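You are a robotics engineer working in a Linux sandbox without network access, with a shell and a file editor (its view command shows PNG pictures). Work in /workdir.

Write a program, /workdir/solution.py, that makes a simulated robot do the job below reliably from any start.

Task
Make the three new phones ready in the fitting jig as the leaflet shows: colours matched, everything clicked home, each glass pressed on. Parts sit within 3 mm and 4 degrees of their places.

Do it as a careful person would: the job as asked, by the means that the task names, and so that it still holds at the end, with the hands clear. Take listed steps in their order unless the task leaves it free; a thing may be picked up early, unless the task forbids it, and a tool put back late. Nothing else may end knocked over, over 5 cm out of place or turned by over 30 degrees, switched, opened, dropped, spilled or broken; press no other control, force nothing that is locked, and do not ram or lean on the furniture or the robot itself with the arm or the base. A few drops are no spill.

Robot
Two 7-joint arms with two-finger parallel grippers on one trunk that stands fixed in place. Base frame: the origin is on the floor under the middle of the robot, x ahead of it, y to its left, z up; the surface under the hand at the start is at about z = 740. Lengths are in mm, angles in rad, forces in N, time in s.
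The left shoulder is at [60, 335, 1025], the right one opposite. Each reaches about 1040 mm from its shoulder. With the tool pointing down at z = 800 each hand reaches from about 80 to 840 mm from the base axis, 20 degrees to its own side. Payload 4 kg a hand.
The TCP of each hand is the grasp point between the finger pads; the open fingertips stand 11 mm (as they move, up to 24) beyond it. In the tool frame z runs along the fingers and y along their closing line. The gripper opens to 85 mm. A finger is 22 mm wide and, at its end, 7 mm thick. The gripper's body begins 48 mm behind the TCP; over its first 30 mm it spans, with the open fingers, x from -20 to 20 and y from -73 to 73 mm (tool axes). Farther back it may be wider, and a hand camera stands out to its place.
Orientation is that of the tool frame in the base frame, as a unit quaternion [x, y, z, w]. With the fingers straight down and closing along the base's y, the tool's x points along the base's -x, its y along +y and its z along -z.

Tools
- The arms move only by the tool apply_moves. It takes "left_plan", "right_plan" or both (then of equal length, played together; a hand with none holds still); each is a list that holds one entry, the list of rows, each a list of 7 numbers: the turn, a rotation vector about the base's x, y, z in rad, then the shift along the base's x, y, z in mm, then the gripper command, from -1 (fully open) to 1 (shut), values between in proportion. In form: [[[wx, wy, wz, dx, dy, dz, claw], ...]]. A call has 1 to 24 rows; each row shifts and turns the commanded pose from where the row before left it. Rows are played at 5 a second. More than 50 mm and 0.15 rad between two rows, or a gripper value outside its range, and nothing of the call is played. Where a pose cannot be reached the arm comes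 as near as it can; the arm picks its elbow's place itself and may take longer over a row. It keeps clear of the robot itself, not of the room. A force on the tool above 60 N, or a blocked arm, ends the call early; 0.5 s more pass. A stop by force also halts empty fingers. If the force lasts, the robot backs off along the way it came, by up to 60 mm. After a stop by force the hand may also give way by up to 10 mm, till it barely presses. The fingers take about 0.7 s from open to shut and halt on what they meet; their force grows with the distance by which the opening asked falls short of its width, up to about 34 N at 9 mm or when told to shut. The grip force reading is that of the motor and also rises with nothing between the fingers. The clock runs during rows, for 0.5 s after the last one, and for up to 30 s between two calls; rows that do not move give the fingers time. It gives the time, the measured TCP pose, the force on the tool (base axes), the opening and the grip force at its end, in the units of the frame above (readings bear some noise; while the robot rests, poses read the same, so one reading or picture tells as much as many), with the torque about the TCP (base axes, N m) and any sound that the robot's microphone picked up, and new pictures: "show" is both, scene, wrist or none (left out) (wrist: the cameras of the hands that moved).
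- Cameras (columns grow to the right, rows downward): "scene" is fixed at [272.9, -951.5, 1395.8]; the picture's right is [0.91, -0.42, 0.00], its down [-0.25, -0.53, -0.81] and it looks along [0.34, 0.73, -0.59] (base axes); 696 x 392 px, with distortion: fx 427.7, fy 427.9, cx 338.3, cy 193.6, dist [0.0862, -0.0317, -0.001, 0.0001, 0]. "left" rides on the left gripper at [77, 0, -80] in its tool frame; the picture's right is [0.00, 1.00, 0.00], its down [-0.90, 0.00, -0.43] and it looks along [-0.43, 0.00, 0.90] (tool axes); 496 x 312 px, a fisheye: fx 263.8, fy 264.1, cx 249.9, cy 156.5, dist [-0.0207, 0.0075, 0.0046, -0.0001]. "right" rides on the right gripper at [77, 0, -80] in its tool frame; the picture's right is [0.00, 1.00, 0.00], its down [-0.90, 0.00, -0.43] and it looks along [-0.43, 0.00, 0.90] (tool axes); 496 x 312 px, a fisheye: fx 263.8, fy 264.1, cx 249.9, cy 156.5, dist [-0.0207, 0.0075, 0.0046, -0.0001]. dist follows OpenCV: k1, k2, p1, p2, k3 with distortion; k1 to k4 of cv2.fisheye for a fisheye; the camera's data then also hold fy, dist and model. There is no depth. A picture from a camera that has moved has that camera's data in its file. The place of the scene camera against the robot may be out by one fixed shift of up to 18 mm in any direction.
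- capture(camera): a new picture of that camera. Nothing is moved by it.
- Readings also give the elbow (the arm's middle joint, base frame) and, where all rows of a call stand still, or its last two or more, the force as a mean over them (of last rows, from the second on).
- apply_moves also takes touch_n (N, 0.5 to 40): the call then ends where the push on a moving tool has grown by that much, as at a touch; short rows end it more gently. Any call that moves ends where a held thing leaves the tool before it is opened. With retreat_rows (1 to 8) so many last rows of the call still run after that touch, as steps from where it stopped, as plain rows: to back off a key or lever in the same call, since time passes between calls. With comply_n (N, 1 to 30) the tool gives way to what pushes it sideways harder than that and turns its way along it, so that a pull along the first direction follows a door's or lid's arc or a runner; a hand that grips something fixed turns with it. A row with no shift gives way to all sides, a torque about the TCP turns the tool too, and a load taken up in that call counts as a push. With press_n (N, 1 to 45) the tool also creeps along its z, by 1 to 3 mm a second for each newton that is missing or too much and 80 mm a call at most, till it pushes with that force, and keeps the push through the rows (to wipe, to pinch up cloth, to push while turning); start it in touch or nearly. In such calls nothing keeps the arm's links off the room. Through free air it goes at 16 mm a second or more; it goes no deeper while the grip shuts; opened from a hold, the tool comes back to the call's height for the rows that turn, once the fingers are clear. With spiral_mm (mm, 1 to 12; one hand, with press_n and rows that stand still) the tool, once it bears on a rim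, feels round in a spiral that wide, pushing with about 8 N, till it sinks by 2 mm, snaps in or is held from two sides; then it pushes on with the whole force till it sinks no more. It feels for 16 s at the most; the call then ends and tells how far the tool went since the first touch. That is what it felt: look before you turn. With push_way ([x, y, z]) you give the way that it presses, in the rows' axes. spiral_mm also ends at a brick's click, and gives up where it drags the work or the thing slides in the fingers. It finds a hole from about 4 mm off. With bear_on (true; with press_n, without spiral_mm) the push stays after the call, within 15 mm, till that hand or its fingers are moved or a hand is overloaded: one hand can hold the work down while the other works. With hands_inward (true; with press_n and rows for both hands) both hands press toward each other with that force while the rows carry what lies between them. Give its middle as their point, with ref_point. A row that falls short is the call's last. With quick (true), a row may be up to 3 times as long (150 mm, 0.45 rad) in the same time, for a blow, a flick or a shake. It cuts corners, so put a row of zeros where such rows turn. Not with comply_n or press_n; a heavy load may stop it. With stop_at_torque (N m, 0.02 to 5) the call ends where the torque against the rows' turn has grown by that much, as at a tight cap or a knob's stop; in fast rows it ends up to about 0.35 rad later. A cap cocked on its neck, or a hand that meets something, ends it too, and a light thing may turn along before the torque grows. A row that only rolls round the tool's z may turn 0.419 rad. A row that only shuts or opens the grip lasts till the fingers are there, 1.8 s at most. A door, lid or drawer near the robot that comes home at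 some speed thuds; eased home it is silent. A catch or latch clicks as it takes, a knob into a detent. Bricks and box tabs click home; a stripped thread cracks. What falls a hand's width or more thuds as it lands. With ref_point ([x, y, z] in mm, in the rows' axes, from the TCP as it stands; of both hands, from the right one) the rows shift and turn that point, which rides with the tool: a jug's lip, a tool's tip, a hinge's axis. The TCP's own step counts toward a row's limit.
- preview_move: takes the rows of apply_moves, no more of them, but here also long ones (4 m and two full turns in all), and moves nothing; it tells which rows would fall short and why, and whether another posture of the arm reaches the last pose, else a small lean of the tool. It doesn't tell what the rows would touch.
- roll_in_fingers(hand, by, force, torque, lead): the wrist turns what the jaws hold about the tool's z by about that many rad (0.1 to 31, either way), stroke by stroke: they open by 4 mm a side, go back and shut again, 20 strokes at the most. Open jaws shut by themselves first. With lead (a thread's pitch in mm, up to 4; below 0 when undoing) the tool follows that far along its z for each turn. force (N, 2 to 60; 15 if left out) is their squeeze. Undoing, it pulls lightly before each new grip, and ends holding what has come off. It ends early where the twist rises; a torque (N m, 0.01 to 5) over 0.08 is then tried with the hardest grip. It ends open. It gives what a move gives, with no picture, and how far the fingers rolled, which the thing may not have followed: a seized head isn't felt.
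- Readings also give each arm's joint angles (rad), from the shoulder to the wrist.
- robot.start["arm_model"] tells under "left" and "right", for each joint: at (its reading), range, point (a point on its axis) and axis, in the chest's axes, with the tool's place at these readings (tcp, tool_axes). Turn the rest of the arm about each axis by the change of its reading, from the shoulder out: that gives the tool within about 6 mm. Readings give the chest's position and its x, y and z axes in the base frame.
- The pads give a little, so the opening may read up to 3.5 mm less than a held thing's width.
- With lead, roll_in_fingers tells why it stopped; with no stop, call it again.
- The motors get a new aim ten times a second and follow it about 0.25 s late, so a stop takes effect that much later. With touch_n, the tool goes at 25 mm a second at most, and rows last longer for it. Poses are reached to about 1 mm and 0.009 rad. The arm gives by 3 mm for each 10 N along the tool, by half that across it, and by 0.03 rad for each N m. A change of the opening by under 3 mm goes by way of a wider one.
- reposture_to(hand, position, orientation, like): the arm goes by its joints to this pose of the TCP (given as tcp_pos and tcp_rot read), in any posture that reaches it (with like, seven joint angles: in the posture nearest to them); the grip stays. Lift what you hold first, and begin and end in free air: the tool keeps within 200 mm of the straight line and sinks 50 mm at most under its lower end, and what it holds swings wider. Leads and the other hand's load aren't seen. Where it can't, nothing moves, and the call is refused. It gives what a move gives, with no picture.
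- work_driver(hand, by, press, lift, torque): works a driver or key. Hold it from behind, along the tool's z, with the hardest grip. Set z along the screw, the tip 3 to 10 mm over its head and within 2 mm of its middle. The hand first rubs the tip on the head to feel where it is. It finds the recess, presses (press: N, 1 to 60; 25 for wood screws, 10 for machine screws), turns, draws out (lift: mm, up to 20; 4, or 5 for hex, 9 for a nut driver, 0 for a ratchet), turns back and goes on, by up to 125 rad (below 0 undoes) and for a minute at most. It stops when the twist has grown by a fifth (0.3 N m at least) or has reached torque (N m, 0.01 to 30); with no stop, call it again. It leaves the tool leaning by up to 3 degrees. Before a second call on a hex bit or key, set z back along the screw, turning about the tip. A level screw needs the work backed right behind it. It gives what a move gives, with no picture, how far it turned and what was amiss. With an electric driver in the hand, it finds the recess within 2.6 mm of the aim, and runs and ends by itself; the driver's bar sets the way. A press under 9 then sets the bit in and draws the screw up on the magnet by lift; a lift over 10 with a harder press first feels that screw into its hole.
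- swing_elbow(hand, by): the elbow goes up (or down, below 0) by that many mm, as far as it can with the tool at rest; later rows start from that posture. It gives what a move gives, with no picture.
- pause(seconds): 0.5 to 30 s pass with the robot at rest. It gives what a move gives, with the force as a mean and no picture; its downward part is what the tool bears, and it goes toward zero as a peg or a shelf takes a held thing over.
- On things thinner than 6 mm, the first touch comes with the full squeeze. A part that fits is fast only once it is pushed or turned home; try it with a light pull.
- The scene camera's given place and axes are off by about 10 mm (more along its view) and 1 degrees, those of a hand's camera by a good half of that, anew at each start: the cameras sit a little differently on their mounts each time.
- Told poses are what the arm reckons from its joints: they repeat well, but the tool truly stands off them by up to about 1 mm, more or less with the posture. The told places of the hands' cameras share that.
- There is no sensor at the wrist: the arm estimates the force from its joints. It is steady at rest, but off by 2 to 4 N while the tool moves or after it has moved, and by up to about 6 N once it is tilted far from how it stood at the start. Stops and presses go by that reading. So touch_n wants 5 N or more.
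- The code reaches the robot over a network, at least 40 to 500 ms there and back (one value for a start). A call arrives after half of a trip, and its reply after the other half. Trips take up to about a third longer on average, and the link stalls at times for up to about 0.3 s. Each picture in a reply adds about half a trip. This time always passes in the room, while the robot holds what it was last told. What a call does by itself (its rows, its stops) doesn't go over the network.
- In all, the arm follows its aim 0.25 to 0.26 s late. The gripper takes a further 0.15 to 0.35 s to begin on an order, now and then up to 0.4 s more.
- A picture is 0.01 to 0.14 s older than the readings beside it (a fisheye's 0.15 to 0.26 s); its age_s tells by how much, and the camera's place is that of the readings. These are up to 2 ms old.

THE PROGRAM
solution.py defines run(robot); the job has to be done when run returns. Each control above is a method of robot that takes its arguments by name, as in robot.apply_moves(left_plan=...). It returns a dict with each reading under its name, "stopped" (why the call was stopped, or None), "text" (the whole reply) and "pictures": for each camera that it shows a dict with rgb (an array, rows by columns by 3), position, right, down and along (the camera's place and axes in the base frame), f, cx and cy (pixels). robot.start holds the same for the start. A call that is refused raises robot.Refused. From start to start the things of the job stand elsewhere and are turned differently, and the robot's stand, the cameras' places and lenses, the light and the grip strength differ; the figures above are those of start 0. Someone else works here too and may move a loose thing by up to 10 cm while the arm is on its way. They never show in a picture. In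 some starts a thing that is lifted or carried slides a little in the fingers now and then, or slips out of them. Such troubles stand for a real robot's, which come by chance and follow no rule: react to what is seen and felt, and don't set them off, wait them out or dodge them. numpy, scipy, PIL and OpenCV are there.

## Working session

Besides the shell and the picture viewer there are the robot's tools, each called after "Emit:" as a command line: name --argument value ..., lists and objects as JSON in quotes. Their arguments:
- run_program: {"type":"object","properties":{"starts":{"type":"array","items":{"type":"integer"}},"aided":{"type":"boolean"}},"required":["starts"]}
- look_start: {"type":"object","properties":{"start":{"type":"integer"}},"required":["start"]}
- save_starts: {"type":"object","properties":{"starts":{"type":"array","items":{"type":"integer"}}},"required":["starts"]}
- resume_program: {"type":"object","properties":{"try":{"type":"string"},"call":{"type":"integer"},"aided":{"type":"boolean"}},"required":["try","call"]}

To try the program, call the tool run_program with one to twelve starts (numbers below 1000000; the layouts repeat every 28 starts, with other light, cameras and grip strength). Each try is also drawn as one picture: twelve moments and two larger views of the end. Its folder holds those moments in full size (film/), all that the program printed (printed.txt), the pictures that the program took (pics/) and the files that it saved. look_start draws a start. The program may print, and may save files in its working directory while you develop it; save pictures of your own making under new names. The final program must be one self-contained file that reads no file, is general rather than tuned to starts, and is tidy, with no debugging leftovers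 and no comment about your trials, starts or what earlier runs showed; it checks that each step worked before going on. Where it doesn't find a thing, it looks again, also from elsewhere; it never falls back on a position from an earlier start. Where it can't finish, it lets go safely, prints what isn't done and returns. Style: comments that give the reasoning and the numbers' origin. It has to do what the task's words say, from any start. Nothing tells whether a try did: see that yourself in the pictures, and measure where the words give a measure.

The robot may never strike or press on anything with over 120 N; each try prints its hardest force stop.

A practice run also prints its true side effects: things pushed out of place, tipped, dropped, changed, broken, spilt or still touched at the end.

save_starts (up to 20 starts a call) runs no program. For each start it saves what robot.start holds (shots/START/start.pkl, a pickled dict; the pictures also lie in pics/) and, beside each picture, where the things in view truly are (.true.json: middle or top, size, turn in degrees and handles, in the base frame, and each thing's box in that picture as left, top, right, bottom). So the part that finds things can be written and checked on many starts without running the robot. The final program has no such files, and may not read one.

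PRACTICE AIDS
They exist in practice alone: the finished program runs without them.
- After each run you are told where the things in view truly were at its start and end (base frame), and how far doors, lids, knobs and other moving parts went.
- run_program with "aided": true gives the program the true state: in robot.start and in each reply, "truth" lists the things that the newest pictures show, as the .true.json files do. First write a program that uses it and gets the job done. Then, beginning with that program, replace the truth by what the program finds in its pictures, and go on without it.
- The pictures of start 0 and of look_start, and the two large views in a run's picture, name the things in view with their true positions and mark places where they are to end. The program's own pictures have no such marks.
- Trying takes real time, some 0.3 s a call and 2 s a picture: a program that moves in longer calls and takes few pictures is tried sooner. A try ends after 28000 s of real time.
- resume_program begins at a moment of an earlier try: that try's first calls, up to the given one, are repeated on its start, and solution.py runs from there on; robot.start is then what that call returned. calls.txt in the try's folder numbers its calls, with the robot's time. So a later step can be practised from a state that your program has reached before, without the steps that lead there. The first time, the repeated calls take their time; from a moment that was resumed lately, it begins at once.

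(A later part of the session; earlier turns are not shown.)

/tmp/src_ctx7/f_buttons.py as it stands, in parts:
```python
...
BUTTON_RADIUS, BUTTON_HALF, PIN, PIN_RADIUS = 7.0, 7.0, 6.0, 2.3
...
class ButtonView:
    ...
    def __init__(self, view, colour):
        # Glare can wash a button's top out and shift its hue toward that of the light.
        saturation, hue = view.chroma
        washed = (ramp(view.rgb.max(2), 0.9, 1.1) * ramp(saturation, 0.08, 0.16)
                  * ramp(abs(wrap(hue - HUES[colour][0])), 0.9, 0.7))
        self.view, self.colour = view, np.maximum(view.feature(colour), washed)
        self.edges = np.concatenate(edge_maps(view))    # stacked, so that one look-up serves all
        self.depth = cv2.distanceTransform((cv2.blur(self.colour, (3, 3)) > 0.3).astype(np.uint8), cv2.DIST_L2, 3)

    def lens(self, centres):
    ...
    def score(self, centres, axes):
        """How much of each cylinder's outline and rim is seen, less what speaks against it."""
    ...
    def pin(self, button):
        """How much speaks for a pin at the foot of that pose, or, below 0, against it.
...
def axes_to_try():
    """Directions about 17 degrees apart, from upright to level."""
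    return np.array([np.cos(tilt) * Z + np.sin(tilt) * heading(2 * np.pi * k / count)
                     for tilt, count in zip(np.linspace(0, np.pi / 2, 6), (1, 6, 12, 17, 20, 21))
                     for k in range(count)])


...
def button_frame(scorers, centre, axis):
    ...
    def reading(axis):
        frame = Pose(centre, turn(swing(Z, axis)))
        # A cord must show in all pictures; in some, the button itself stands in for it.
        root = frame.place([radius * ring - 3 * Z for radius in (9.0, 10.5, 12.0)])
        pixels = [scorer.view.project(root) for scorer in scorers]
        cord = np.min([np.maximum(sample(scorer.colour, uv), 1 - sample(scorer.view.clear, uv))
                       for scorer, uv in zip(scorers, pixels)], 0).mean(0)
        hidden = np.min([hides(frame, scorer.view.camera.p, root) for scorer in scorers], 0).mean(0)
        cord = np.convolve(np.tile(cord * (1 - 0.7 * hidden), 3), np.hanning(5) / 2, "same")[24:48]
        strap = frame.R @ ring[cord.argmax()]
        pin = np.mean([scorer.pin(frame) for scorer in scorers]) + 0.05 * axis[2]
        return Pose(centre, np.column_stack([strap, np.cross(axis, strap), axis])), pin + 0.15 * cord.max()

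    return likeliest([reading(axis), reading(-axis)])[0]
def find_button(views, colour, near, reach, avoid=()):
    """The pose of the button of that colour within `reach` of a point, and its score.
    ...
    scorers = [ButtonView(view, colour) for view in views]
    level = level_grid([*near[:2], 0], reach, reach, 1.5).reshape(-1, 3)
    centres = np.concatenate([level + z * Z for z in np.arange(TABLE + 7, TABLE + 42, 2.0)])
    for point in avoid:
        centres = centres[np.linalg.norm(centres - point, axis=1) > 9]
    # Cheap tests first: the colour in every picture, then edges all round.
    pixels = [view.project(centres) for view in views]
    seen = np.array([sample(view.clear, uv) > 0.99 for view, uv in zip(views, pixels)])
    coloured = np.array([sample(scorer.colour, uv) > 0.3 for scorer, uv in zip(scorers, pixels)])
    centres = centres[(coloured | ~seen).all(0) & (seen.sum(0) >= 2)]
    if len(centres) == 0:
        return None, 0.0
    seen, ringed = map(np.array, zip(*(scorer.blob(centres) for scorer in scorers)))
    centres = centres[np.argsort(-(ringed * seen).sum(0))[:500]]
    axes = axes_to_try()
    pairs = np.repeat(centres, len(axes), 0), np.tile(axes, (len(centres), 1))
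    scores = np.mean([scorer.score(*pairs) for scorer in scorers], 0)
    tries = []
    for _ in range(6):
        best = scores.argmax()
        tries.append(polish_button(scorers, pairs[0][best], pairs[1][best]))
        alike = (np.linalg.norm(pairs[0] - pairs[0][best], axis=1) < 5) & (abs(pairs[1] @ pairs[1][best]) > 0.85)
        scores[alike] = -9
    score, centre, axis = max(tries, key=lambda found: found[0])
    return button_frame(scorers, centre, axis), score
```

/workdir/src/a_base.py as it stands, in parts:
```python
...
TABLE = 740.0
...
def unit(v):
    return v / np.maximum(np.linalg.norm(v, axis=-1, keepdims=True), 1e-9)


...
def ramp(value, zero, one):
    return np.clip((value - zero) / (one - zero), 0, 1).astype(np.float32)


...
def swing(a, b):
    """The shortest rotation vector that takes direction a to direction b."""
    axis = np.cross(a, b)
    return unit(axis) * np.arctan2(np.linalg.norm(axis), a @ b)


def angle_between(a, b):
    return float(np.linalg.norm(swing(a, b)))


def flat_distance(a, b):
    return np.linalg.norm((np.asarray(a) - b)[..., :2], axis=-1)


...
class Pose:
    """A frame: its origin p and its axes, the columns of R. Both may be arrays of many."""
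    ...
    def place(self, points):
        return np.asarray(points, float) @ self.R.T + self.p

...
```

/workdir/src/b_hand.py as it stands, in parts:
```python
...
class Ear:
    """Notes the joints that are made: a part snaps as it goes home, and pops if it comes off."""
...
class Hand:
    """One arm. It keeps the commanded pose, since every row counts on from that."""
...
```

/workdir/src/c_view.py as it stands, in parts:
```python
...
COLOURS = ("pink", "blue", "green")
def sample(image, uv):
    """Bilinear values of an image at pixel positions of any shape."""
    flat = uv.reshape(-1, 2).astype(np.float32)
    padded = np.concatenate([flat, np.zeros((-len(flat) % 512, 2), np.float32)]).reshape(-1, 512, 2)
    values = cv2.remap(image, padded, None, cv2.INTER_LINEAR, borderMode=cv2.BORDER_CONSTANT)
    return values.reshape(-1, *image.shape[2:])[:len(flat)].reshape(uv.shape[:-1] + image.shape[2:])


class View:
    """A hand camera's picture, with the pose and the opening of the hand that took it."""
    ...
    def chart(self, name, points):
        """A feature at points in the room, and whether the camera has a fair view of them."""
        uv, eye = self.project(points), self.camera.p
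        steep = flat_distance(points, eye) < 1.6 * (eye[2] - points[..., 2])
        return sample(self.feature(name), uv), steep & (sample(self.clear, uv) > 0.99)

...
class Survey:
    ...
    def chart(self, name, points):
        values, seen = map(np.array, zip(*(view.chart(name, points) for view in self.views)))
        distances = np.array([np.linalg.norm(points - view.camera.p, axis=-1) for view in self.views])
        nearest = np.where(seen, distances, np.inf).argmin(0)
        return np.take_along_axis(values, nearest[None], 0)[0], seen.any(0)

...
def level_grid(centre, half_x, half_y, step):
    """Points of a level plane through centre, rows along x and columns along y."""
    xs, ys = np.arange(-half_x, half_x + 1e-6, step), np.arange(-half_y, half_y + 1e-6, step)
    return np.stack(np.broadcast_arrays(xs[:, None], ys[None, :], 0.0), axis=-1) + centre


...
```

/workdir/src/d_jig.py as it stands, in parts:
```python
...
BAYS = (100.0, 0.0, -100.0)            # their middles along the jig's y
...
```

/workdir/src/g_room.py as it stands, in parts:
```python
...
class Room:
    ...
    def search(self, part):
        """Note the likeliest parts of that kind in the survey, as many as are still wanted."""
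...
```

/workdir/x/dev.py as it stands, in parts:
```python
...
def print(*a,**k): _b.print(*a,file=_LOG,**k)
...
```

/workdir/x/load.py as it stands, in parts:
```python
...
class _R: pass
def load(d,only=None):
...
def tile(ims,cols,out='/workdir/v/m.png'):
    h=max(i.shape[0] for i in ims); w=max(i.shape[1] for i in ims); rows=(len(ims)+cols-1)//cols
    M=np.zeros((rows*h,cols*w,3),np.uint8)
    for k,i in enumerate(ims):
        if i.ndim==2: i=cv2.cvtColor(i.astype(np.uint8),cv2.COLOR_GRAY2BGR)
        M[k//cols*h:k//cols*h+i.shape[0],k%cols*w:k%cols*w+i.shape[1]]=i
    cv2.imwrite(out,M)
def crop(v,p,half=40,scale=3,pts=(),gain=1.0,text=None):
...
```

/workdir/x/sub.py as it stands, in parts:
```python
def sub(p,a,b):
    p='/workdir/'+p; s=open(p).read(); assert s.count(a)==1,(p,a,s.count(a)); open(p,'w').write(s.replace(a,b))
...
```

View /workdir/v/m.png

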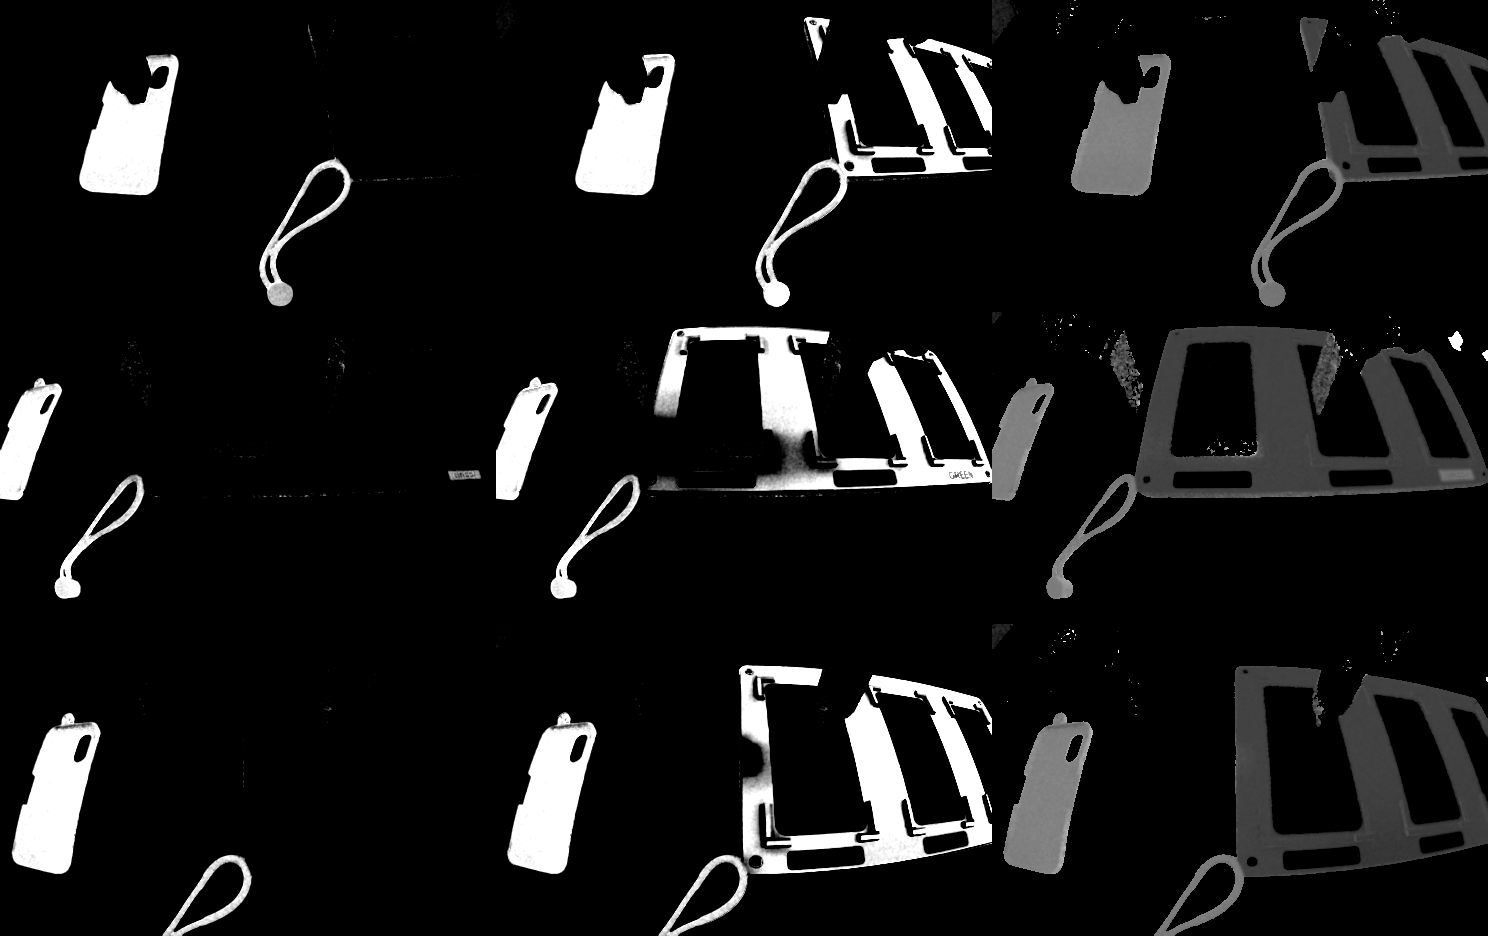

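```bash
cd /workdir; cat > x/takestat.py <<'EOF'
import re,sys,glob,collections
R=collections.defaultdict(list)
for d in sys.argv[1:]:
    try: L=[l for l in open(d+'/log.txt').read().splitlines() if 'stops so far' not in l]
    except: continue
    tilt=None; pend=None
    def close(res):
        global pend
        if pend: R[pend[0]].append(pend[1]+' '+res); pend=None
    for l in L:
        m=re.search(r'p(\d+) button score (\S+).*\] y(\S+) t(\S+)\| true-est \[(.*)\] yaw \S+ tilt (\d+)',l)
        if m:
            close('-> t'+m[6]); tilt=int(m[6]); e=max(abs(float(x)) for x in m[5].split()); info=f'{d[5:8]}/{d.split("start")[1]} p{m[1]} s{m[2]} e{e:.1f} t{tilt}/{float(m[4]):.0f}'
        m=re.search(r'plan (\w+) pick (\d+) put (\d+) goal \[.*\] y(\S+) t(\S+)',l)
        if m: pend=['up' if tilt<20 else 'lean' if tilt<70 else 'lying' if tilt<130 else 'head',f'{info} {m[1][0]} pick {m[2]} put {m[3]} gt{m[5]}']
        if 'cord plan' in l: pend=['cord',info]
        if pend and 'took w' in l: pend[1]+=' '+l.strip()
        if pend and 'TOUCH' in l: pend[1]+='.'
        if l.startswith('Setback'): close('FAIL '+l[9:60])
for k,v in R.items():
    print('#',k,len(v),'fails',sum('FAIL' in x for x in v))
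    for x in v:
        if k in('lying','head','cord') or 'FAIL' in x: print('  ',x)
EOF
python3 x/takestat.py runs/01[6-9]_* runs/02*
```

```text
# up 144 fails 5
   016/29 p157 s0.66 e1.4 t1/5 r pick 11 put 7 gt0.0 FAIL the right hand fell short of its goal (stopped in r
   021/59 p24 s0.53 e1.0 t16/14 l pick 0 put 14 gt0.0 FAIL the fingers met something over the green strap's bu
   021/59 p28 s0.54 e0.9 t19/17 l pick 2 put 14 gt0.0 took w14.1................. FAIL the pin of the green strap's button found no hole.
   021/60 p24 s0.54 e3.2 t1/21 r pick 14 put 7 gt0.0 took w14.0................. FAIL the pin of the green strap's button found no hole.
   021/64 p103 s0.66 e0.6 t1/6 l pick 5 put 0 gt0.0 took w14.1....... FAIL the pin of the blue strap's button found no hole.
# lean 30 fails 4
   021/72 p24 s0.58 e0.6 t51/54 l pick 14 put 36 gt8.0 took w13.5 FAIL the left hand fell short of its goal (stopped in ro
   021/73 p55 s0.46 e1.4 t51/52 l pick 34 put 36 gt8.0. FAIL the fingers met something over the green strap's bu
   021/74 p46 s0.40 e69.8 t52/29 l pick 21 put 8 gt8.0 FAIL the fingers missed the pink strap's button.
   021/74 p50 s0.37 e70.1 t52/32 l pick 31 put 8 gt8.0 FAIL the fingers missed the pink strap's button.
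# lying 65 fails 25
   016/36 p28 s0.49 e5.1 t91/86 l pick 3 put 20 gt63.0 took w15.6 -> t90
   016/36 p32 s0.47 e0.6 t90/90 l pick 8 put 19 gt63.0 took w14.1 -> t90
   016/36 p36 s0.55 e5.7 t90/87 l pick 5 put 19 gt63.0 took w15.3 FAIL the pink strap would not stand in the holder.
   016/36 p40 s0.48 e0.8 t90/88 l pick 6 put 19 gt63.0 took w13.5. -> t90
   016/36 p44 s0.52 e4.9 t90/88 l pick 13 put 31 gt43.0 took w14.7 -> t176
   021/57 p141 s0.56 e1.3 t90/86 l pick 11 put 57 gt17.2 FAIL the left hand fell short of its goal (stopped in ro
   021/57 p144 s0.58 e0.8 t90/86 l pick 11 put 58 gt17.2 FAIL the left hand fell short of its goal (stopped in ro
   021/57 p150 s0.57 e1.2 t90/86 r pick 18 put 59 gt8.0 FAIL the fingers missed the blue strap's button.
   021/57 p154 s0.58 e0.3 t90/88 l pick 13 put 57 gt17.2 -> t90
   021/57 p164 s0.57 e1.3 t90/88 r pick 13 put 58 gt17.2 -> t90
   021/57 p171 s0.56 e0.4 t90/85 l pick 10 put 58 gt17.2 -> t90
   021/57 p185 s0.53 e0.1 t90/92 l pick 17 put 57 gt17.2 FAIL the green strap's button has moved.
   021/57 p192 s0.53 e0.7 t90/91 l pick 16 put 57 gt17.2 took w14.1 -> t25
   021/59 p32 s0.42 e1.6 t90/94 r pick 19 put 57 gt17.2 took w14.1................ -> t90
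   021/59 p36 s0.41 e3.9 t90/46 r pick 23 put 22 gt0.0 FAIL the fingers missed the green strap's button.
   021/59 p40 s0.42 e6.3 t90/89 r pick 14 put 57 gt17.2 took w13.7 -> t90
   021/59 p44 s0.41 e1.3 t90/79 r pick 10 put 2 gt90.0 took w13.7 -> t90
   021/59 p48 s0.48 e0.5 t90/93 r pick 18 put 57 gt17.2 took w13.7 -> t46
   021/59 p56 s0.52 e0.6 t90/84 l pick 14 put 8 gt90.0 FAIL the fingers met something over the pink strap's but
   021/59 p60 s0.55 e0.9 t90/84 l pick 14 put 8 gt90.0 FAIL the fingers missed the pink strap's button.
   021/59 p68 s0.52 e0.5 t90/84 r pick 9 put 57 gt17.2 took w13.7. -> t0
   021/59 p75 s0.60 e0.8 t90/88 l pick 13 put 57 gt17.2 took w14.1. -> t0
   021/59 p151 s0.49 e1.8 t90/94 l pick 19 put 58 gt17.2 took w13.7... -> t3
   021/60 p39 s0.46 e0.8 t90/91 l pick 15 put 6 gt90.0 took w13.5 -> t90
   021/60 p43 s0.60 e0.9 t90/92 l pick 17 put 57 gt17.2 took w13.5. -> t17
   021/61 p35 s0.52 e0.2 t90/90 r pick 7 put 10 gt90.0 took w14.0. -> t90
   021/61 p39 s0.53 e0.4 t90/94 r pick 2 put 7 gt90.0 took w14.4. -> t90
   021/61 p43 s0.55 e1.0 t90/94 l pick 19 put 57 gt17.2 took w13.7. -> t52
   021/62 p31 s0.46 e1.5 t90/92 r pick 2 put 2 gt90.0 took w13.7. -> t90
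   021/62 p35 s0.50 e1.0 t90/90 l pick 15 put 57 gt17.2 took w14.1. -> t90
   021/62 p39 s0.45 e1.4 t90/92 r pick 17 put 57 gt17.2 took w13.7. -> t21
   021/64 p110 s0.59 e0.9 t90/94 l pick 19 put 57 gt17.2 took w14.1. -> t19
   021/72 p28 s0.49 e0.5 t107/108 l pick 17 put 8 gt90.0 took w12.5. -> t52
   021/72 p50 s0.55 e0.9 t90/90 r pick 15 put 57 gt17.2 took w13.2. -> t2
   021/73 p35 s0.51 e1.1 t90/95 r pick 20 put 57 gt17.2 took w13.7....... -> t90
   021/73 p39 s0.59 e1.6 t90/84 l pick 16 put 59 gt8.0 took w14.1. -> t90
   021/73 p43 s0.50 e0.9 t90/85 r pick 4 put 7 gt90.0 took w13.7. -> t90
   021/73 p47 s0.60 e1.2 t90/94 l pick 19 put 57 gt17.2 took w13.7. -> t91
   021/73 p51 s0.50 e0.7 t91/88 r pick 1 put 0 gt90.0 took w13.7. -> t51
   021/73 p63 s0.54 e1.6 t90/88 r pick 13 put 57 gt17.2 took w13.7....... -> t23
   021/73 p171 s0.59 e0.5 t90/93 r pick 3 put 0 gt90.0 took w13.7. FAIL the blue strap's button had to be set upright first
   021/73 p178 s0.57 e1.1 t90/93 r pick 3 put 3 gt90.0 took w13.7. FAIL the blue strap's button had to be set upright first
   021/73 p185 s0.60 e0.4 t90/93 r pick 3 put 0 gt90.0 took w13.7 FAIL the blue strap's button had to be set upright first
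   021/73 p192 s0.57 e1.0 t90/93 r pick 3 put 1 gt90.0 took w13.7 FAIL the blue strap's button had to be set upright first
   021/73 p199 s0.60 e1.0 t90/92 r pick 3 put 1 gt90.0 took w13.7 FAIL the blue strap's button had to be set upright first
   021/73 p206 s0.60 e0.8 t90/92 r pick 3 put 1 gt90.0 took w13.7. FAIL the blue strap's button had to be set upright first
   021/74 p24 s0.56 e1.2 t90/86 l pick 10 put 9 gt90.0 took w13.6 -> t90
   021/74 p28 s0.66 e0.9 t90/94 l pick 4 put 2 gt90.0. FAIL the fingers met something over the blue strap's but
   021/74 p32 s0.67 e0.7 t90/92 r pick 17 put 57 gt17.2 took w13.6... -> t0
   021/74 p42 s0.40 e66.7 t90/34 l pick 33 put 8 gt8.0 FAIL the fingers missed the pink strap's button.
   021/74 p61 s0.58 e0.8 t90/90 r pick 15 put 57 gt17.2 took w13.6 -> t0
   021/74 p68 s0.45 e0.7 t90/83 l pick 15 put 59 gt8.0 took w13.6 -> t3
   026/100 p42 s0.49 e1.1 t90/85 r pick 10 put 57 gt17.2 took w14.0 -> t0
   026/101 p75 s0.36 e5.6 t90/80 r pick 35 put 36 gt8.0 took w13.9 FAIL the green strap's button has slipped out.
   026/101 p207 s0.36 e1.2 t90/87 r pick 20 put 59 gt8.0 took w12.9. -> t53
   026/101 p221 s0.37 e6.4 t90/90 r pick 30 put 51 gt8.0 FAIL the fingers missed the green strap's button.
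   026/101 p228 s0.41 e0.7 t90/85 r pick 25 put 51 gt8.0 FAIL the fingers met something over the green strap's bu
   026/101 p232 s0.45 e0.7 t90/86 r pick 11 put 58 gt17.2 FAIL the fingers met something over the green strap's bu
   026/101 p243 s0.47 e0.9 t90/88 r pick 13 put 57 gt17.2 FAIL the fingers met something over the green strap's bu
   026/101 p250 s0.50 e0.3 t90/86 r pick 33 put 35 gt17.2 FAIL the fingers met something over the green strap's bu
   026/101 p254 s0.48 e1.1 t90/87 r pick 12 put 58 gt17.2 FAIL the fingers met something over the green strap's bu
   026/101 p258 s0.46 e0.8 t90/83 l pick 16 put 62 gt8.0 -> t90
   026/101 p265 s0.48 e0.3 t90/88 r pick 20 put 49 gt17.2 FAIL the fingers met something over the green strap's bu
   026/101 p272 s0.49 e1.3 t90/84 l pick 9 put 57 gt17.2 took w12.2 FAIL the left hand fell short of its goal (stopped in ro
   026/101 p334 s0.51 e1.1 t90/77 r pick 10 put 59 gt8.0 took w13.6 -> t29
# head 3 fails 2
   016/36 p51 s0.52 e5.5 t176/3 l pick 3 put 0 gt0.0 FAIL the left hand was stopped as it rose (stopped in ro
   016/36 p55 s0.50 e5.8 t174/2 l pick 1 put 0 gt0.0 took w14.4 -> t180
   026/101 p316 s0.42 e5.7 t179/9 r pick 8 put 0 gt0.0 FAIL the green strap's button has moved.
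# cord 30 fails 10
   021/57 p113 s0.45 e0.9 t162/168.. -> t51
   021/57 p137 s0.59 e0.7 t90/93 -> t90
   021/57 p157 s0.57 e0.8 t90/84 FAIL the left hand fell short of its goal (stopped in ro
   021/57 p167 s0.56 e0.9 t90/86 FAIL the left hand fell short of its goal (stopped in ro
   021/57 p174 s0.56 e0.5 t90/86 FAIL the left hand fell short of its goal (stopped in ro
   021/57 p181 s0.56 e1.0 t51/49 -> t90
   021/59 p64 s0.50 e0.4 t90/84. -> t90
   021/73 p59 s0.47 e1.1 t51/55. -> t90
   021/74 p54 s0.35 e56.8 t90/92. -> t90
   026/101 p42 s0.44 e1.0 t52/59. FAIL the fingers missed the green strap.
   026/101 p46 s0.50 e0.8 t53/47. -> t180
   026/101 p53 s0.34 e120.1 t180/79. FAIL the fingers missed the green strap.
   026/101 p57 s0.40 e120.8 t180/106. -> t180
   026/101 p64 s0.33 e120.3 t180/78.. -> t90
   026/101 p99 s0.52 e0.9 t180/176.. -> t180
   026/101 p110 s0.33 e75.1 t180/78. -> t180
   026/101 p114 s0.51 e1.2 t180/180. -> t180
   026/101 p122 s0.49 e0.9 t180/178. -> t90
   026/101 p129 s0.34 e85.0 t90/25.............. -> t0
   026/101 p217 s0.34 e5.1 t53/94. -> t90
   026/101 p239 s0.44 e1.1 t90/87 -> t90
   026/101 p261 s0.48 e0.8 t90/83 -> t90
   026/101 p283 s0.41 e1.0 t180/178 FAIL the right hand fell short of its goal (None).
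   026/101 p290 s0.48 e0.6 t180/176 FAIL the right hand fell short of its goal (None).
   026/101 p297 s0.45 e0.6 t180/177 -> t176
   026/101 p301 s0.55 e0.7 t176/175 FAIL the fingers missed the green strap.
   026/101 p308 s0.55 e1.1 t178/175 -> t179
   026/101 p323 s0.56 e0.8 t177/177 FAIL the fingers missed the green strap.
   026/101 p330 s0.54 e0.7 t180/175 -> t90
   026/103 p38 s0.43 e72.7 t2/67. FAIL the fingers missed the green strap.
```

```bash
cd /workdir; cat > x/mkbtn.py <<'EOF'
# collects all views_round triples with truth into one small file each: x/btn/NAME.pkl
import re,sys,glob,pickle,os
os.makedirs('x/btn',exist_ok=True); n=0
for d in sorted(glob.glob('runs/01[6-9]_*')+glob.glob('runs/02*')):
    if not os.path.exists(d+'/log.txt'): continue
    L=[l for l in open(d+'/log.txt').read().splitlines() if 'stops so far' not in l]; col=None
    for i,l in enumerate(L):
        m=re.match(r'== (park|pin) (\w+)',l)
        if m: col=m[2]
        m=re.search(r'p(\d+) button score (\S+) near \[(.*?)\]',l)
        if m and col:
            k=int(m[1]); fs=[f'{d}/p{j:03d}.pkl' for j in range(k,k+4)]
            after=[]
            for x in L[i+1:]:
                if 'button score' in x or x.startswith('=='): break
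                after.append(x.strip())
            if os.path.exists(fs[2]):
                pickle.dump(dict(dir=d,n=k,colour=col,near=[float(x) for x in m[3].split()],line=l,after=after),open(f"x/btn/{d[5:8]}_{d.split('start')[1]}_{k}.pkl",'wb')); n+=1
print(n)
EOF
python3 x/mkbtn.py
cat > t26.py <<'EOF'
# regression of find_button over the collected triples
import sys; exec(open('x/load.py').read())
def views_of(c,count=3):
    D=[pickle.load(open(f"{c['dir']}/p{j:03d}.pkl",'rb')) for j in range(c['n'],c['n']+count) if os.path.exists(f"{c['dir']}/p{j:03d}.pkl")]
    V=[]
    for x in D:
        r=_R(); r.start=x['reading']; h=Hand(r,x['side'],Ear()); h.mount,h.white,h.jig=x['mount'],x['white'],Pose(*x['jig'])
        v=View(x['pic'],h); v.truth=x['truth'] or []; v.by=x['by']; V.append(v)
    return V
def true_button(V,col,near):
    T=[t for v in V[:3] for t in v.truth if t['name']=='strap button']
    ok=[t for t in T if max(v.chart(col,np.array(t['centre'],float)[None]+level_grid([0,0,0],4,4,2.).reshape(-1,3))[0].mean() for v in V[:3])>0.45]
    return min(ok,key=lambda t:flat_distance(t['centre'],np.array([*near,0]))) if ok else None
if __name__=='__main__':
    part,of=int(sys.argv[1]),int(sys.argv[2]); out=[]
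    for f in sorted(glob.glob('x/btn/*.pkl'))[part::of]:
        c=pickle.load(open(f,'rb'))
        if len(sys.argv)>3 and 'tilt 0' in c['line'][-7:] and hash(f)%4: continue
        V=views_of(c); near=np.array([*c['near'],750]); t=true_button(V,c['colour'],c['near'])
        y=dict(zip(COLOURS,BAYS))[c['colour']]
        P,s=find_button(V,c['colour'],near,75,[V[0].hand.jig.place([72.5,y+12,1])])
        e=None if t is None or P is None else np.array(t['centre'])-P.place([0,0,-3])
        inreach=t is not None and abs(np.array(t['centre'])-near)[:2].max()<72
        print(f[6:-4],c['colour'],'in' if inreach else 'out','%.2f'%s,'-' if e is None else '%.1f'%np.linalg.norm(e),t and t['tilt'],P and round(np.degrees(P.tilt)),P and P.p.round(),flush=True)
EOF
(PYTHONHASHSEED=0 OMP_NUM_THREADS=1 python3 t26.py 0 2 q > v/b0.txt &  PYTHONHASHSEED=0 OMP_NUM_THREADS=1 python3 t26.py 1 2 q > v/b1.txt; wait); cat v/b0.txt v/b1.txt | sort > v/base.txt; wc -l v/base.txt; awk '($3=="in" && ($5>3 || $4<0.4)) || ($3=="out" && $4>0.3 && ($5=="-"||$5>3))' v/base.txt
```

```text
501
349 v/base.txt
021_57_107 pink in 0.36 2.2 162 79 [763. -51. 751.]
021_57_117 pink in 0.00 - 68 None None
021_57_121 pink in 0.15 53.6 90 134 [482. -73. 751.]
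021_59_36 green in 0.41 4.6 90 45 [701.  11. 763.]
021_59_40 green in 0.42 6.4 90 91 [699.  16. 757.]
021_60_24 green in 0.54 4.4 1 21 [712. -19. 760.]
021_62_114 blue in 0.57 4.2 51 52 [753.  -1. 746.]
021_62_132 green in 0.57 3.3 5 8 [ 652. -104.  768.]
021_74_39 pink out 0.31 71.8 52 71 [544.  99. 749.]
021_74_42 pink in 0.40 71.2 52 34 [625. 185. 746.]
021_74_46 pink in 0.40 70.6 52 29 [625. 183. 746.]
021_74_50 pink in 0.38 70.8 52 34 [625. 184. 747.]
021_74_54 pink in 0.35 80.7 52 91 [632. 195. 753.]
021_74_58 pink in 0.34 1.0 90 94 [371.  64. 747.]
021_75_38 green in 0.36 2.3 2 12 [468. 130. 756.]
026_100_28 blue in 0.58 3.3 4 5 [ 742. -116.  759.]
026_100_32 blue in 0.63 3.6 6 8 [ 740. -116.  760.]
026_101_103 green in 0.33 84.9 180 128 [ 484. -184.  768.]
026_101_107 green in 0.34 81.0 180 126 [ 483. -177.  769.]
026_101_110 green in 0.33 76.3 180 78 [ 495. -149.  749.]
026_101_118 green in 0.29 76.3 180 124 [ 484. -178.  768.]
026_101_126 green in 0.33 76.0 90 131 [ 479. -182.  773.]
026_101_129 green in 0.34 85.0 90 70 [ 496. -150.  749.]
026_101_207 green in 0.38 1.9 90 88 [ 422. -139.  746.]
026_101_211 green in 0.33 5.0 53 88 [ 666. -159.  751.]
026_101_214 green in 0.34 4.9 53 90 [ 668. -156.  748.]
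026_101_217 green in 0.34 5.3 53 94 [ 668. -156.  748.]
026_101_221 green in 0.37 7.9 90 90 [ 420. -140.  752.]
026_101_279 green in 0.15 35.4 180 89 [ 638. -209.  750.]
026_101_283 green in 0.42 4.8 180 0 [ 642. -175.  760.]
026_101_312 green in 0.22 75.9 178 77 [ 492. -181.  756.]
026_101_316 green in 0.42 9.6 178 9 [ 467. -117.  748.]
026_101_50 green in 0.34 149.3 180 124 [ 483. -177.  768.]
026_101_53 green out 0.34 - None 79 [ 495. -150.  748.]
026_101_57 green out 0.40 - None 73 [ 495. -182.  752.]
026_101_61 green in 0.34 143.5 180 121 [ 483. -178.  769.]
026_101_64 green out 0.33 - None 78 [ 495. -150.  748.]
026_101_68 green in 0.35 96.0 90 127 [ 483. -183.  769.]
026_101_71 green out 0.31 90.1 90 63 [ 495. -151.  750.]
026_101_75 green in 0.36 1.3 90 89 [ 409. -137.  746.]
026_101_82 green in 0.15 53.9 180 91 [ 650. -200.  747.]
026_101_86 green in 0.22 53.9 180 91 [ 650. -197.  751.]
026_103_38 green in 0.43 97.3 2 67 [544.  66. 752.]
026_103_42 green out 0.38 153.8 53 72 [544.   4. 753.]
026_103_45 green out 0.38 187.3 53 71 [544. -33. 753.]
026_85_129 green in 0.49 3.6 0 9 [ 697. -154.  766.]
```

```bash
cd /workdir; cp -r src x/src_ctx8; cat > /tmp/e1.py <<'EOF'
exec(open('/workdir/x/sub.py').read())
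F='/workdir/src/f_buttons.py'
sub(F,'''ramp(saturation, 0.08, 0.16)
                  * ramp''','''ramp(saturation, 0.08, 0.16) * ramp(saturation, 0.55, 0.4)
                  * ramp''')
sub(F,'''        self.depth = cv2.distanceTransform((cv2.blur(self.colour, (3, 3)) > 0.3).astype(np.uint8), cv2.DIST_L2, 3)
''','''        # How deep each pixel lies within the colour; the pin's speck on a button's foot is filled in.
        filled = (cv2.blur(self.colour, (3, 3)) > 0.3).astype(np.uint8)
        _, labels, stats, _ = cv2.connectedComponentsWithStats(1 - filled)
        filled[(stats[:, 2:4].max(1) < 20)[labels]] = 1
        self.depth = cv2.distanceTransform(filled, cv2.DIST_L2, 3)
''')
sub(F,'''sample(scorer.colour, uv) > 0.3 for scorer, uv in zip(scorers, pixels)])
    centres =''','''sample(scorer.depth, uv) > 0.5 for scorer, uv in zip(scorers, pixels)])
    centres =''')
sub(F,'''    scores = np.mean([scorer.score(*pairs) for scorer in scorers], 0)
''','''    scores = np.concatenate([np.mean([scorer.score(pairs[0][some], pairs[1][some]) for scorer in scorers], 0)
                             for some in np.array_split(np.arange(len(pairs[0])), 20)])
''')
sub(F,'''        pin = np.mean([scorer.pin(frame) for scorer in scorers]) + 0.05 * axis[2]
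''','''        pin = np.mean([scorer.pin(frame) for scorer in scorers]) + 0.05 * axis[2]
        pin -= 0.1 * max(TABLE - 2 - frame.place(-(BUTTON_HALF + PIN) * Z)[2], 0)    # not into the table
''')
EOF
cat x/sub.py; python3 /tmp/e1.py; cat > x/btnreg.sh <<'EOF'
(PYTHONHASHSEED=0 OMP_NUM_THREADS=1 python3 t26.py 0 2 q > v/b0.txt &  PYTHONHASHSEED=0 OMP_NUM_THREADS=1 python3 t26.py 1 2 q > v/b1.txt; wait); cat v/b0.txt v/b1.txt | sort > v/$1.txt; wc -l v/$1.txt; awk '($3=="in" && ($5>3 || $4<0.4 || ($6-$7)^2>400)) || ($3=="out" && $4>0.3 && ($5=="-"||$5>3))' v/$1.txt
EOF
bash x/btnreg.sh new1
```

```text
def sub(p,a,b):
    p='/workdir/'+p; s=open(p).read(); assert s.count(a)==1,(p,a,s.count(a)); open(p,'w').write(s.replace(a,b))
def between(p,a,b,new):
    p='/workdir/'+p; s=open(p).read(); assert s.count(a)==1,(p,a,s.count(a)); i=s.index(a); j=s.index(b,i) if b else len(s); open(p,'w').write(s[:i]+new+s[j:])
349 v/new1.txt
021_57_107 pink in 0.36 2.2 162 79 [763. -51. 751.]
021_57_117 pink in 0.00 - 68 None None
021_57_121 pink in 0.15 53.6 90 134 [482. -73. 751.]
021_59_36 green in 0.41 4.6 90 45 [701.  11. 763.]
021_59_40 green in 0.42 6.4 90 91 [699.  16. 757.]
021_60_24 green in 0.54 4.4 1 21 [712. -19. 760.]
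021_62_114 blue in 0.57 4.2 51 52 [753.  -1. 746.]
021_62_132 green in 0.57 3.3 5 8 [ 652. -104.  768.]
021_74_39 pink out 0.31 71.8 52 71 [544.  99. 749.]
021_74_42 pink in 0.40 71.2 52 34 [625. 185. 746.]
021_74_46 pink in 0.40 70.6 52 29 [625. 183. 746.]
021_74_50 pink in 0.38 70.8 52 34 [625. 184. 747.]
021_74_54 pink in 0.35 80.7 52 91 [632. 195. 753.]
021_74_58 pink in 0.34 1.0 90 94 [371.  64. 747.]
021_75_38 green in 0.36 2.3 2 12 [468. 130. 756.]
026_100_28 blue in 0.58 3.3 4 5 [ 742. -116.  759.]
026_100_32 blue in 0.63 3.6 6 8 [ 740. -116.  760.]
026_101_103 green in 0.33 84.9 180 128 [ 484. -184.  768.]
026_101_107 green in 0.34 81.0 180 126 [ 483. -177.  769.]
026_101_110 green in 0.33 76.3 180 78 [ 495. -149.  749.]
026_101_118 green in 0.29 76.3 180 124 [ 484. -178.  768.]
026_101_126 green in 0.33 76.0 90 131 [ 479. -182.  773.]
026_101_129 green in 0.34 85.0 90 70 [ 496. -150.  749.]
026_101_207 green in 0.38 1.9 90 88 [ 422. -139.  746.]
026_101_211 green in 0.33 5.0 53 88 [ 666. -159.  751.]
026_101_214 green in 0.34 4.9 53 90 [ 668. -156.  748.]
026_101_217 green in 0.34 5.3 53 94 [ 668. -156.  748.]
026_101_221 green in 0.37 7.9 90 90 [ 420. -140.  752.]
026_101_279 green in 0.15 35.4 180 89 [ 638. -209.  750.]
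026_101_283 green in 0.42 4.8 180 0 [ 642. -175.  760.]
026_101_312 green in 0.22 75.9 178 77 [ 492. -181.  756.]
026_101_316 green in 0.42 9.6 178 9 [ 467. -117.  748.]
026_101_50 green in 0.34 149.3 180 124 [ 483. -177.  768.]
026_101_53 green out 0.34 - None 79 [ 495. -150.  748.]
026_101_57 green out 0.40 - None 73 [ 495. -182.  752.]
026_101_61 green in 0.34 143.5 180 121 [ 483. -178.  769.]
026_101_64 green out 0.33 - None 78 [ 495. -150.  748.]
026_101_68 green in 0.35 96.0 90 127 [ 483. -183.  769.]
026_101_71 green out 0.31 90.1 90 63 [ 495. -151.  750.]
026_101_75 green in 0.36 1.3 90 89 [ 409. -137.  746.]
026_101_82 green in 0.15 53.9 180 91 [ 650. -200.  747.]
026_101_86 green in 0.22 53.9 180 91 [ 650. -197.  751.]
026_103_38 green in 0.43 97.3 2 67 [544.  66. 752.]
026_103_42 green out 0.38 153.8 53 72 [544.   4. 753.]
026_103_45 green out 0.38 187.3 53 71 [544. -33. 753.]
026_85_129 green in 0.49 3.6 0 9 [ 697. -154.  766.]Traceback (most recent call last):
  File "/tmp/e1.py", line 3, in <module>
    sub(F,'''ramp(saturation, 0.08, 0.16)
    ~~~^^^^^^^^^^^^^^^^^^^^^^^^^^^^^^^^^^
                      * ramp''','''ramp(saturation, 0.08, 0.16) * ramp(saturation, 0.55, 0.4)
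                      ^^^^^^^^^^^^^^^^^^^^^^^^^^^^^^^^^^^^^^^^^^^^^^^^^^^^^^^^^^^^^^^^^^^^^^^
                      * ramp''')
                      ^^^^^^^^^^
  File "<string>", line 2, in sub
FileNotFoundError: [Errno 2] No such file or directory: '/workdir//workdir/src/f_buttons.py'
```

```bash
cd /workdir; sed -i "s#F='/workdir/src/f_buttons.py'#F='src/f_buttons.py'#" /tmp/e1.py; python3 /tmp/e1.py && time bash x/btnreg.sh new1
```

```text
349 v/new1.txt
021_57_107 pink in 0.42 119.5 162 29 [692.  43. 763.]
021_57_117 pink in 0.00 - 68 None None
021_57_121 pink in 0.15 54.4 90 135 [483. -73. 749.]
021_59_36 green in 0.41 4.6 90 45 [701.  11. 763.]
021_59_40 green in 0.42 6.2 90 89 [699.  16. 757.]
021_60_24 green in 0.53 4.4 1 21 [712. -19. 760.]
021_62_114 blue in 0.57 4.2 51 52 [753.  -1. 746.]
021_62_132 green in 0.56 3.3 5 8 [ 652. -104.  768.]
021_74_39 pink out 0.31 71.8 52 71 [544.  99. 749.]
021_74_42 pink in 0.40 71.2 52 34 [625. 185. 746.]
021_74_46 pink in 0.40 70.6 52 29 [625. 183. 746.]
021_74_50 pink in 0.41 121.7 52 110 [672. 201. 746.]
021_74_54 pink in 0.35 80.7 52 91 [632. 195. 753.]
021_74_58 pink in 0.34 1.0 90 94 [371.  64. 747.]
021_75_38 green in 0.36 2.4 2 14 [468. 130. 756.]
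026_100_129 green in 0.51 3.2 0 3 [ 741. -201.  759.]
026_100_28 blue in 0.58 3.3 4 5 [ 742. -116.  759.]
026_100_32 blue in 0.63 3.6 6 8 [ 740. -116.  760.]
026_101_103 green in 0.49 6.0 180 0 [ 420. -135.  747.]
026_101_110 green in 0.27 1.1 180 173 [ 421. -134.  748.]
026_101_126 green in 0.32 1.7 90 86 [ 417. -164.  746.]
026_101_129 green in 0.26 1.1 90 85 [ 416. -164.  746.]
026_101_207 green in 0.38 1.9 90 88 [ 422. -139.  746.]
026_101_211 green in 0.33 5.0 53 88 [ 666. -159.  751.]
026_101_214 green in 0.34 4.9 53 90 [ 668. -156.  748.]
026_101_217 green in 0.34 5.3 53 94 [ 668. -156.  748.]
026_101_221 green in 0.37 7.9 90 90 [ 420. -140.  752.]
026_101_312 green in 0.22 14.1 178 173 [ 438. -142.  747.]
026_101_316 green in 0.41 8.4 178 179 [ 467. -117.  746.]
026_101_50 green in 0.37 0.9 180 179 [375. -80. 747.]
026_101_61 green in 0.33 1.2 180 178 [375. -90. 747.]
026_101_68 green in 0.38 1.1 90 90 [ 408. -137.  746.]
026_101_75 green in 0.36 1.1 90 91 [ 409. -136.  746.]
026_103_38 green in 0.38 0.7 2 2 [468. 131. 754.]
026_85_129 green in 0.48 3.6 0 9 [ 697. -154.  766.]
real	5m59.840s
user	10m15.450s
sys	0m21.728s
```

```bash
cd /workdir; cat > /tmp/e2.py <<'EOF'
exec(open('/workdir/x/sub.py').read())
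sub('src/f_buttons.py','np.linspace(0, np.pi / 2, 6)','np.linspace(0.01, np.pi / 2, 6)')
sub('src/a_base.py','''    """The shortest rotation vector that takes direction a to direction b."""
    axis = np.cross(a, b)
    return unit(axis) * np.arctan2(np.linalg.norm(axis), a @ b)


def angle_between(a, b):
    return float(np.linalg.norm(swing(a, b)))
''','''    """The shortest rotation vector that takes direction a to direction b."""
    return unit(np.cross(a, b)) * angle_between(a, b)


def angle_between(a, b):
    return float(np.arctan2(np.linalg.norm(np.cross(a, b)), a @ b))
''')
EOF
python3 /tmp/e2.py; cat > t27.py <<'EOF'
import sys; exec(open('t26.py').read().split("if __name__")[0])
ims=[]
for name in sys.argv[2:]:
    c=pickle.load(open(f'x/btn/{name}.pkl','rb')); V=views_of(c); t=true_button(V,c['colour'],c['near']); print(name,c['near'],t and t['centre'])
    half=int(sys.argv[1])
    ims+=[crop(v,t['centre'],half,125/half,text=name) for v in V]
tile(ims,6)
EOF
python3 t27.py 70 021_57_107 021_57_117 021_57_121 021_74_42 021_74_50 021_74_58 021_59_36 021_59_40 026_101_110 026_101_126 026_101_211 026_101_221 026_101_312 026_101_316
```

```text
021_57_107 [744.1, 18.8] [763.0, -52.0, 752.0]
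021_57_117 [440.4, 23.1] [428.0, -5.0, 748.0]
021_57_121 [448.9, -31.4] [444.0, -33.0, 747.0]
021_74_42 [603.9, 188.4] [556.0, 173.0, 749.0]
021_74_50 [624.9, 183.3] [556.0, 173.0, 749.0]
021_74_58 [439.4, 40.5] [370.0, 62.0, 747.0]
021_59_36 [692.1, 0.8] [701.0, 10.0, 757.0]
021_59_40 [701.0, 10.7] [699.0, 13.0, 757.0]
026_101_110 [483.3, -176.8] [420.0, -134.0, 750.0]
026_101_126 [419.4, -139.9] [413.0, -165.0, 747.0]
026_101_211 [649.2, -153.6] [665.0, -159.0, 747.0]
026_101_221 [419.9, -140.2] [416.0, -142.0, 747.0]
026_101_312 [420.1, -139.7] [424.0, -146.0, 750.0]
026_101_316 [452.6, -131.2] [462.0, -123.0, 750.0]
```

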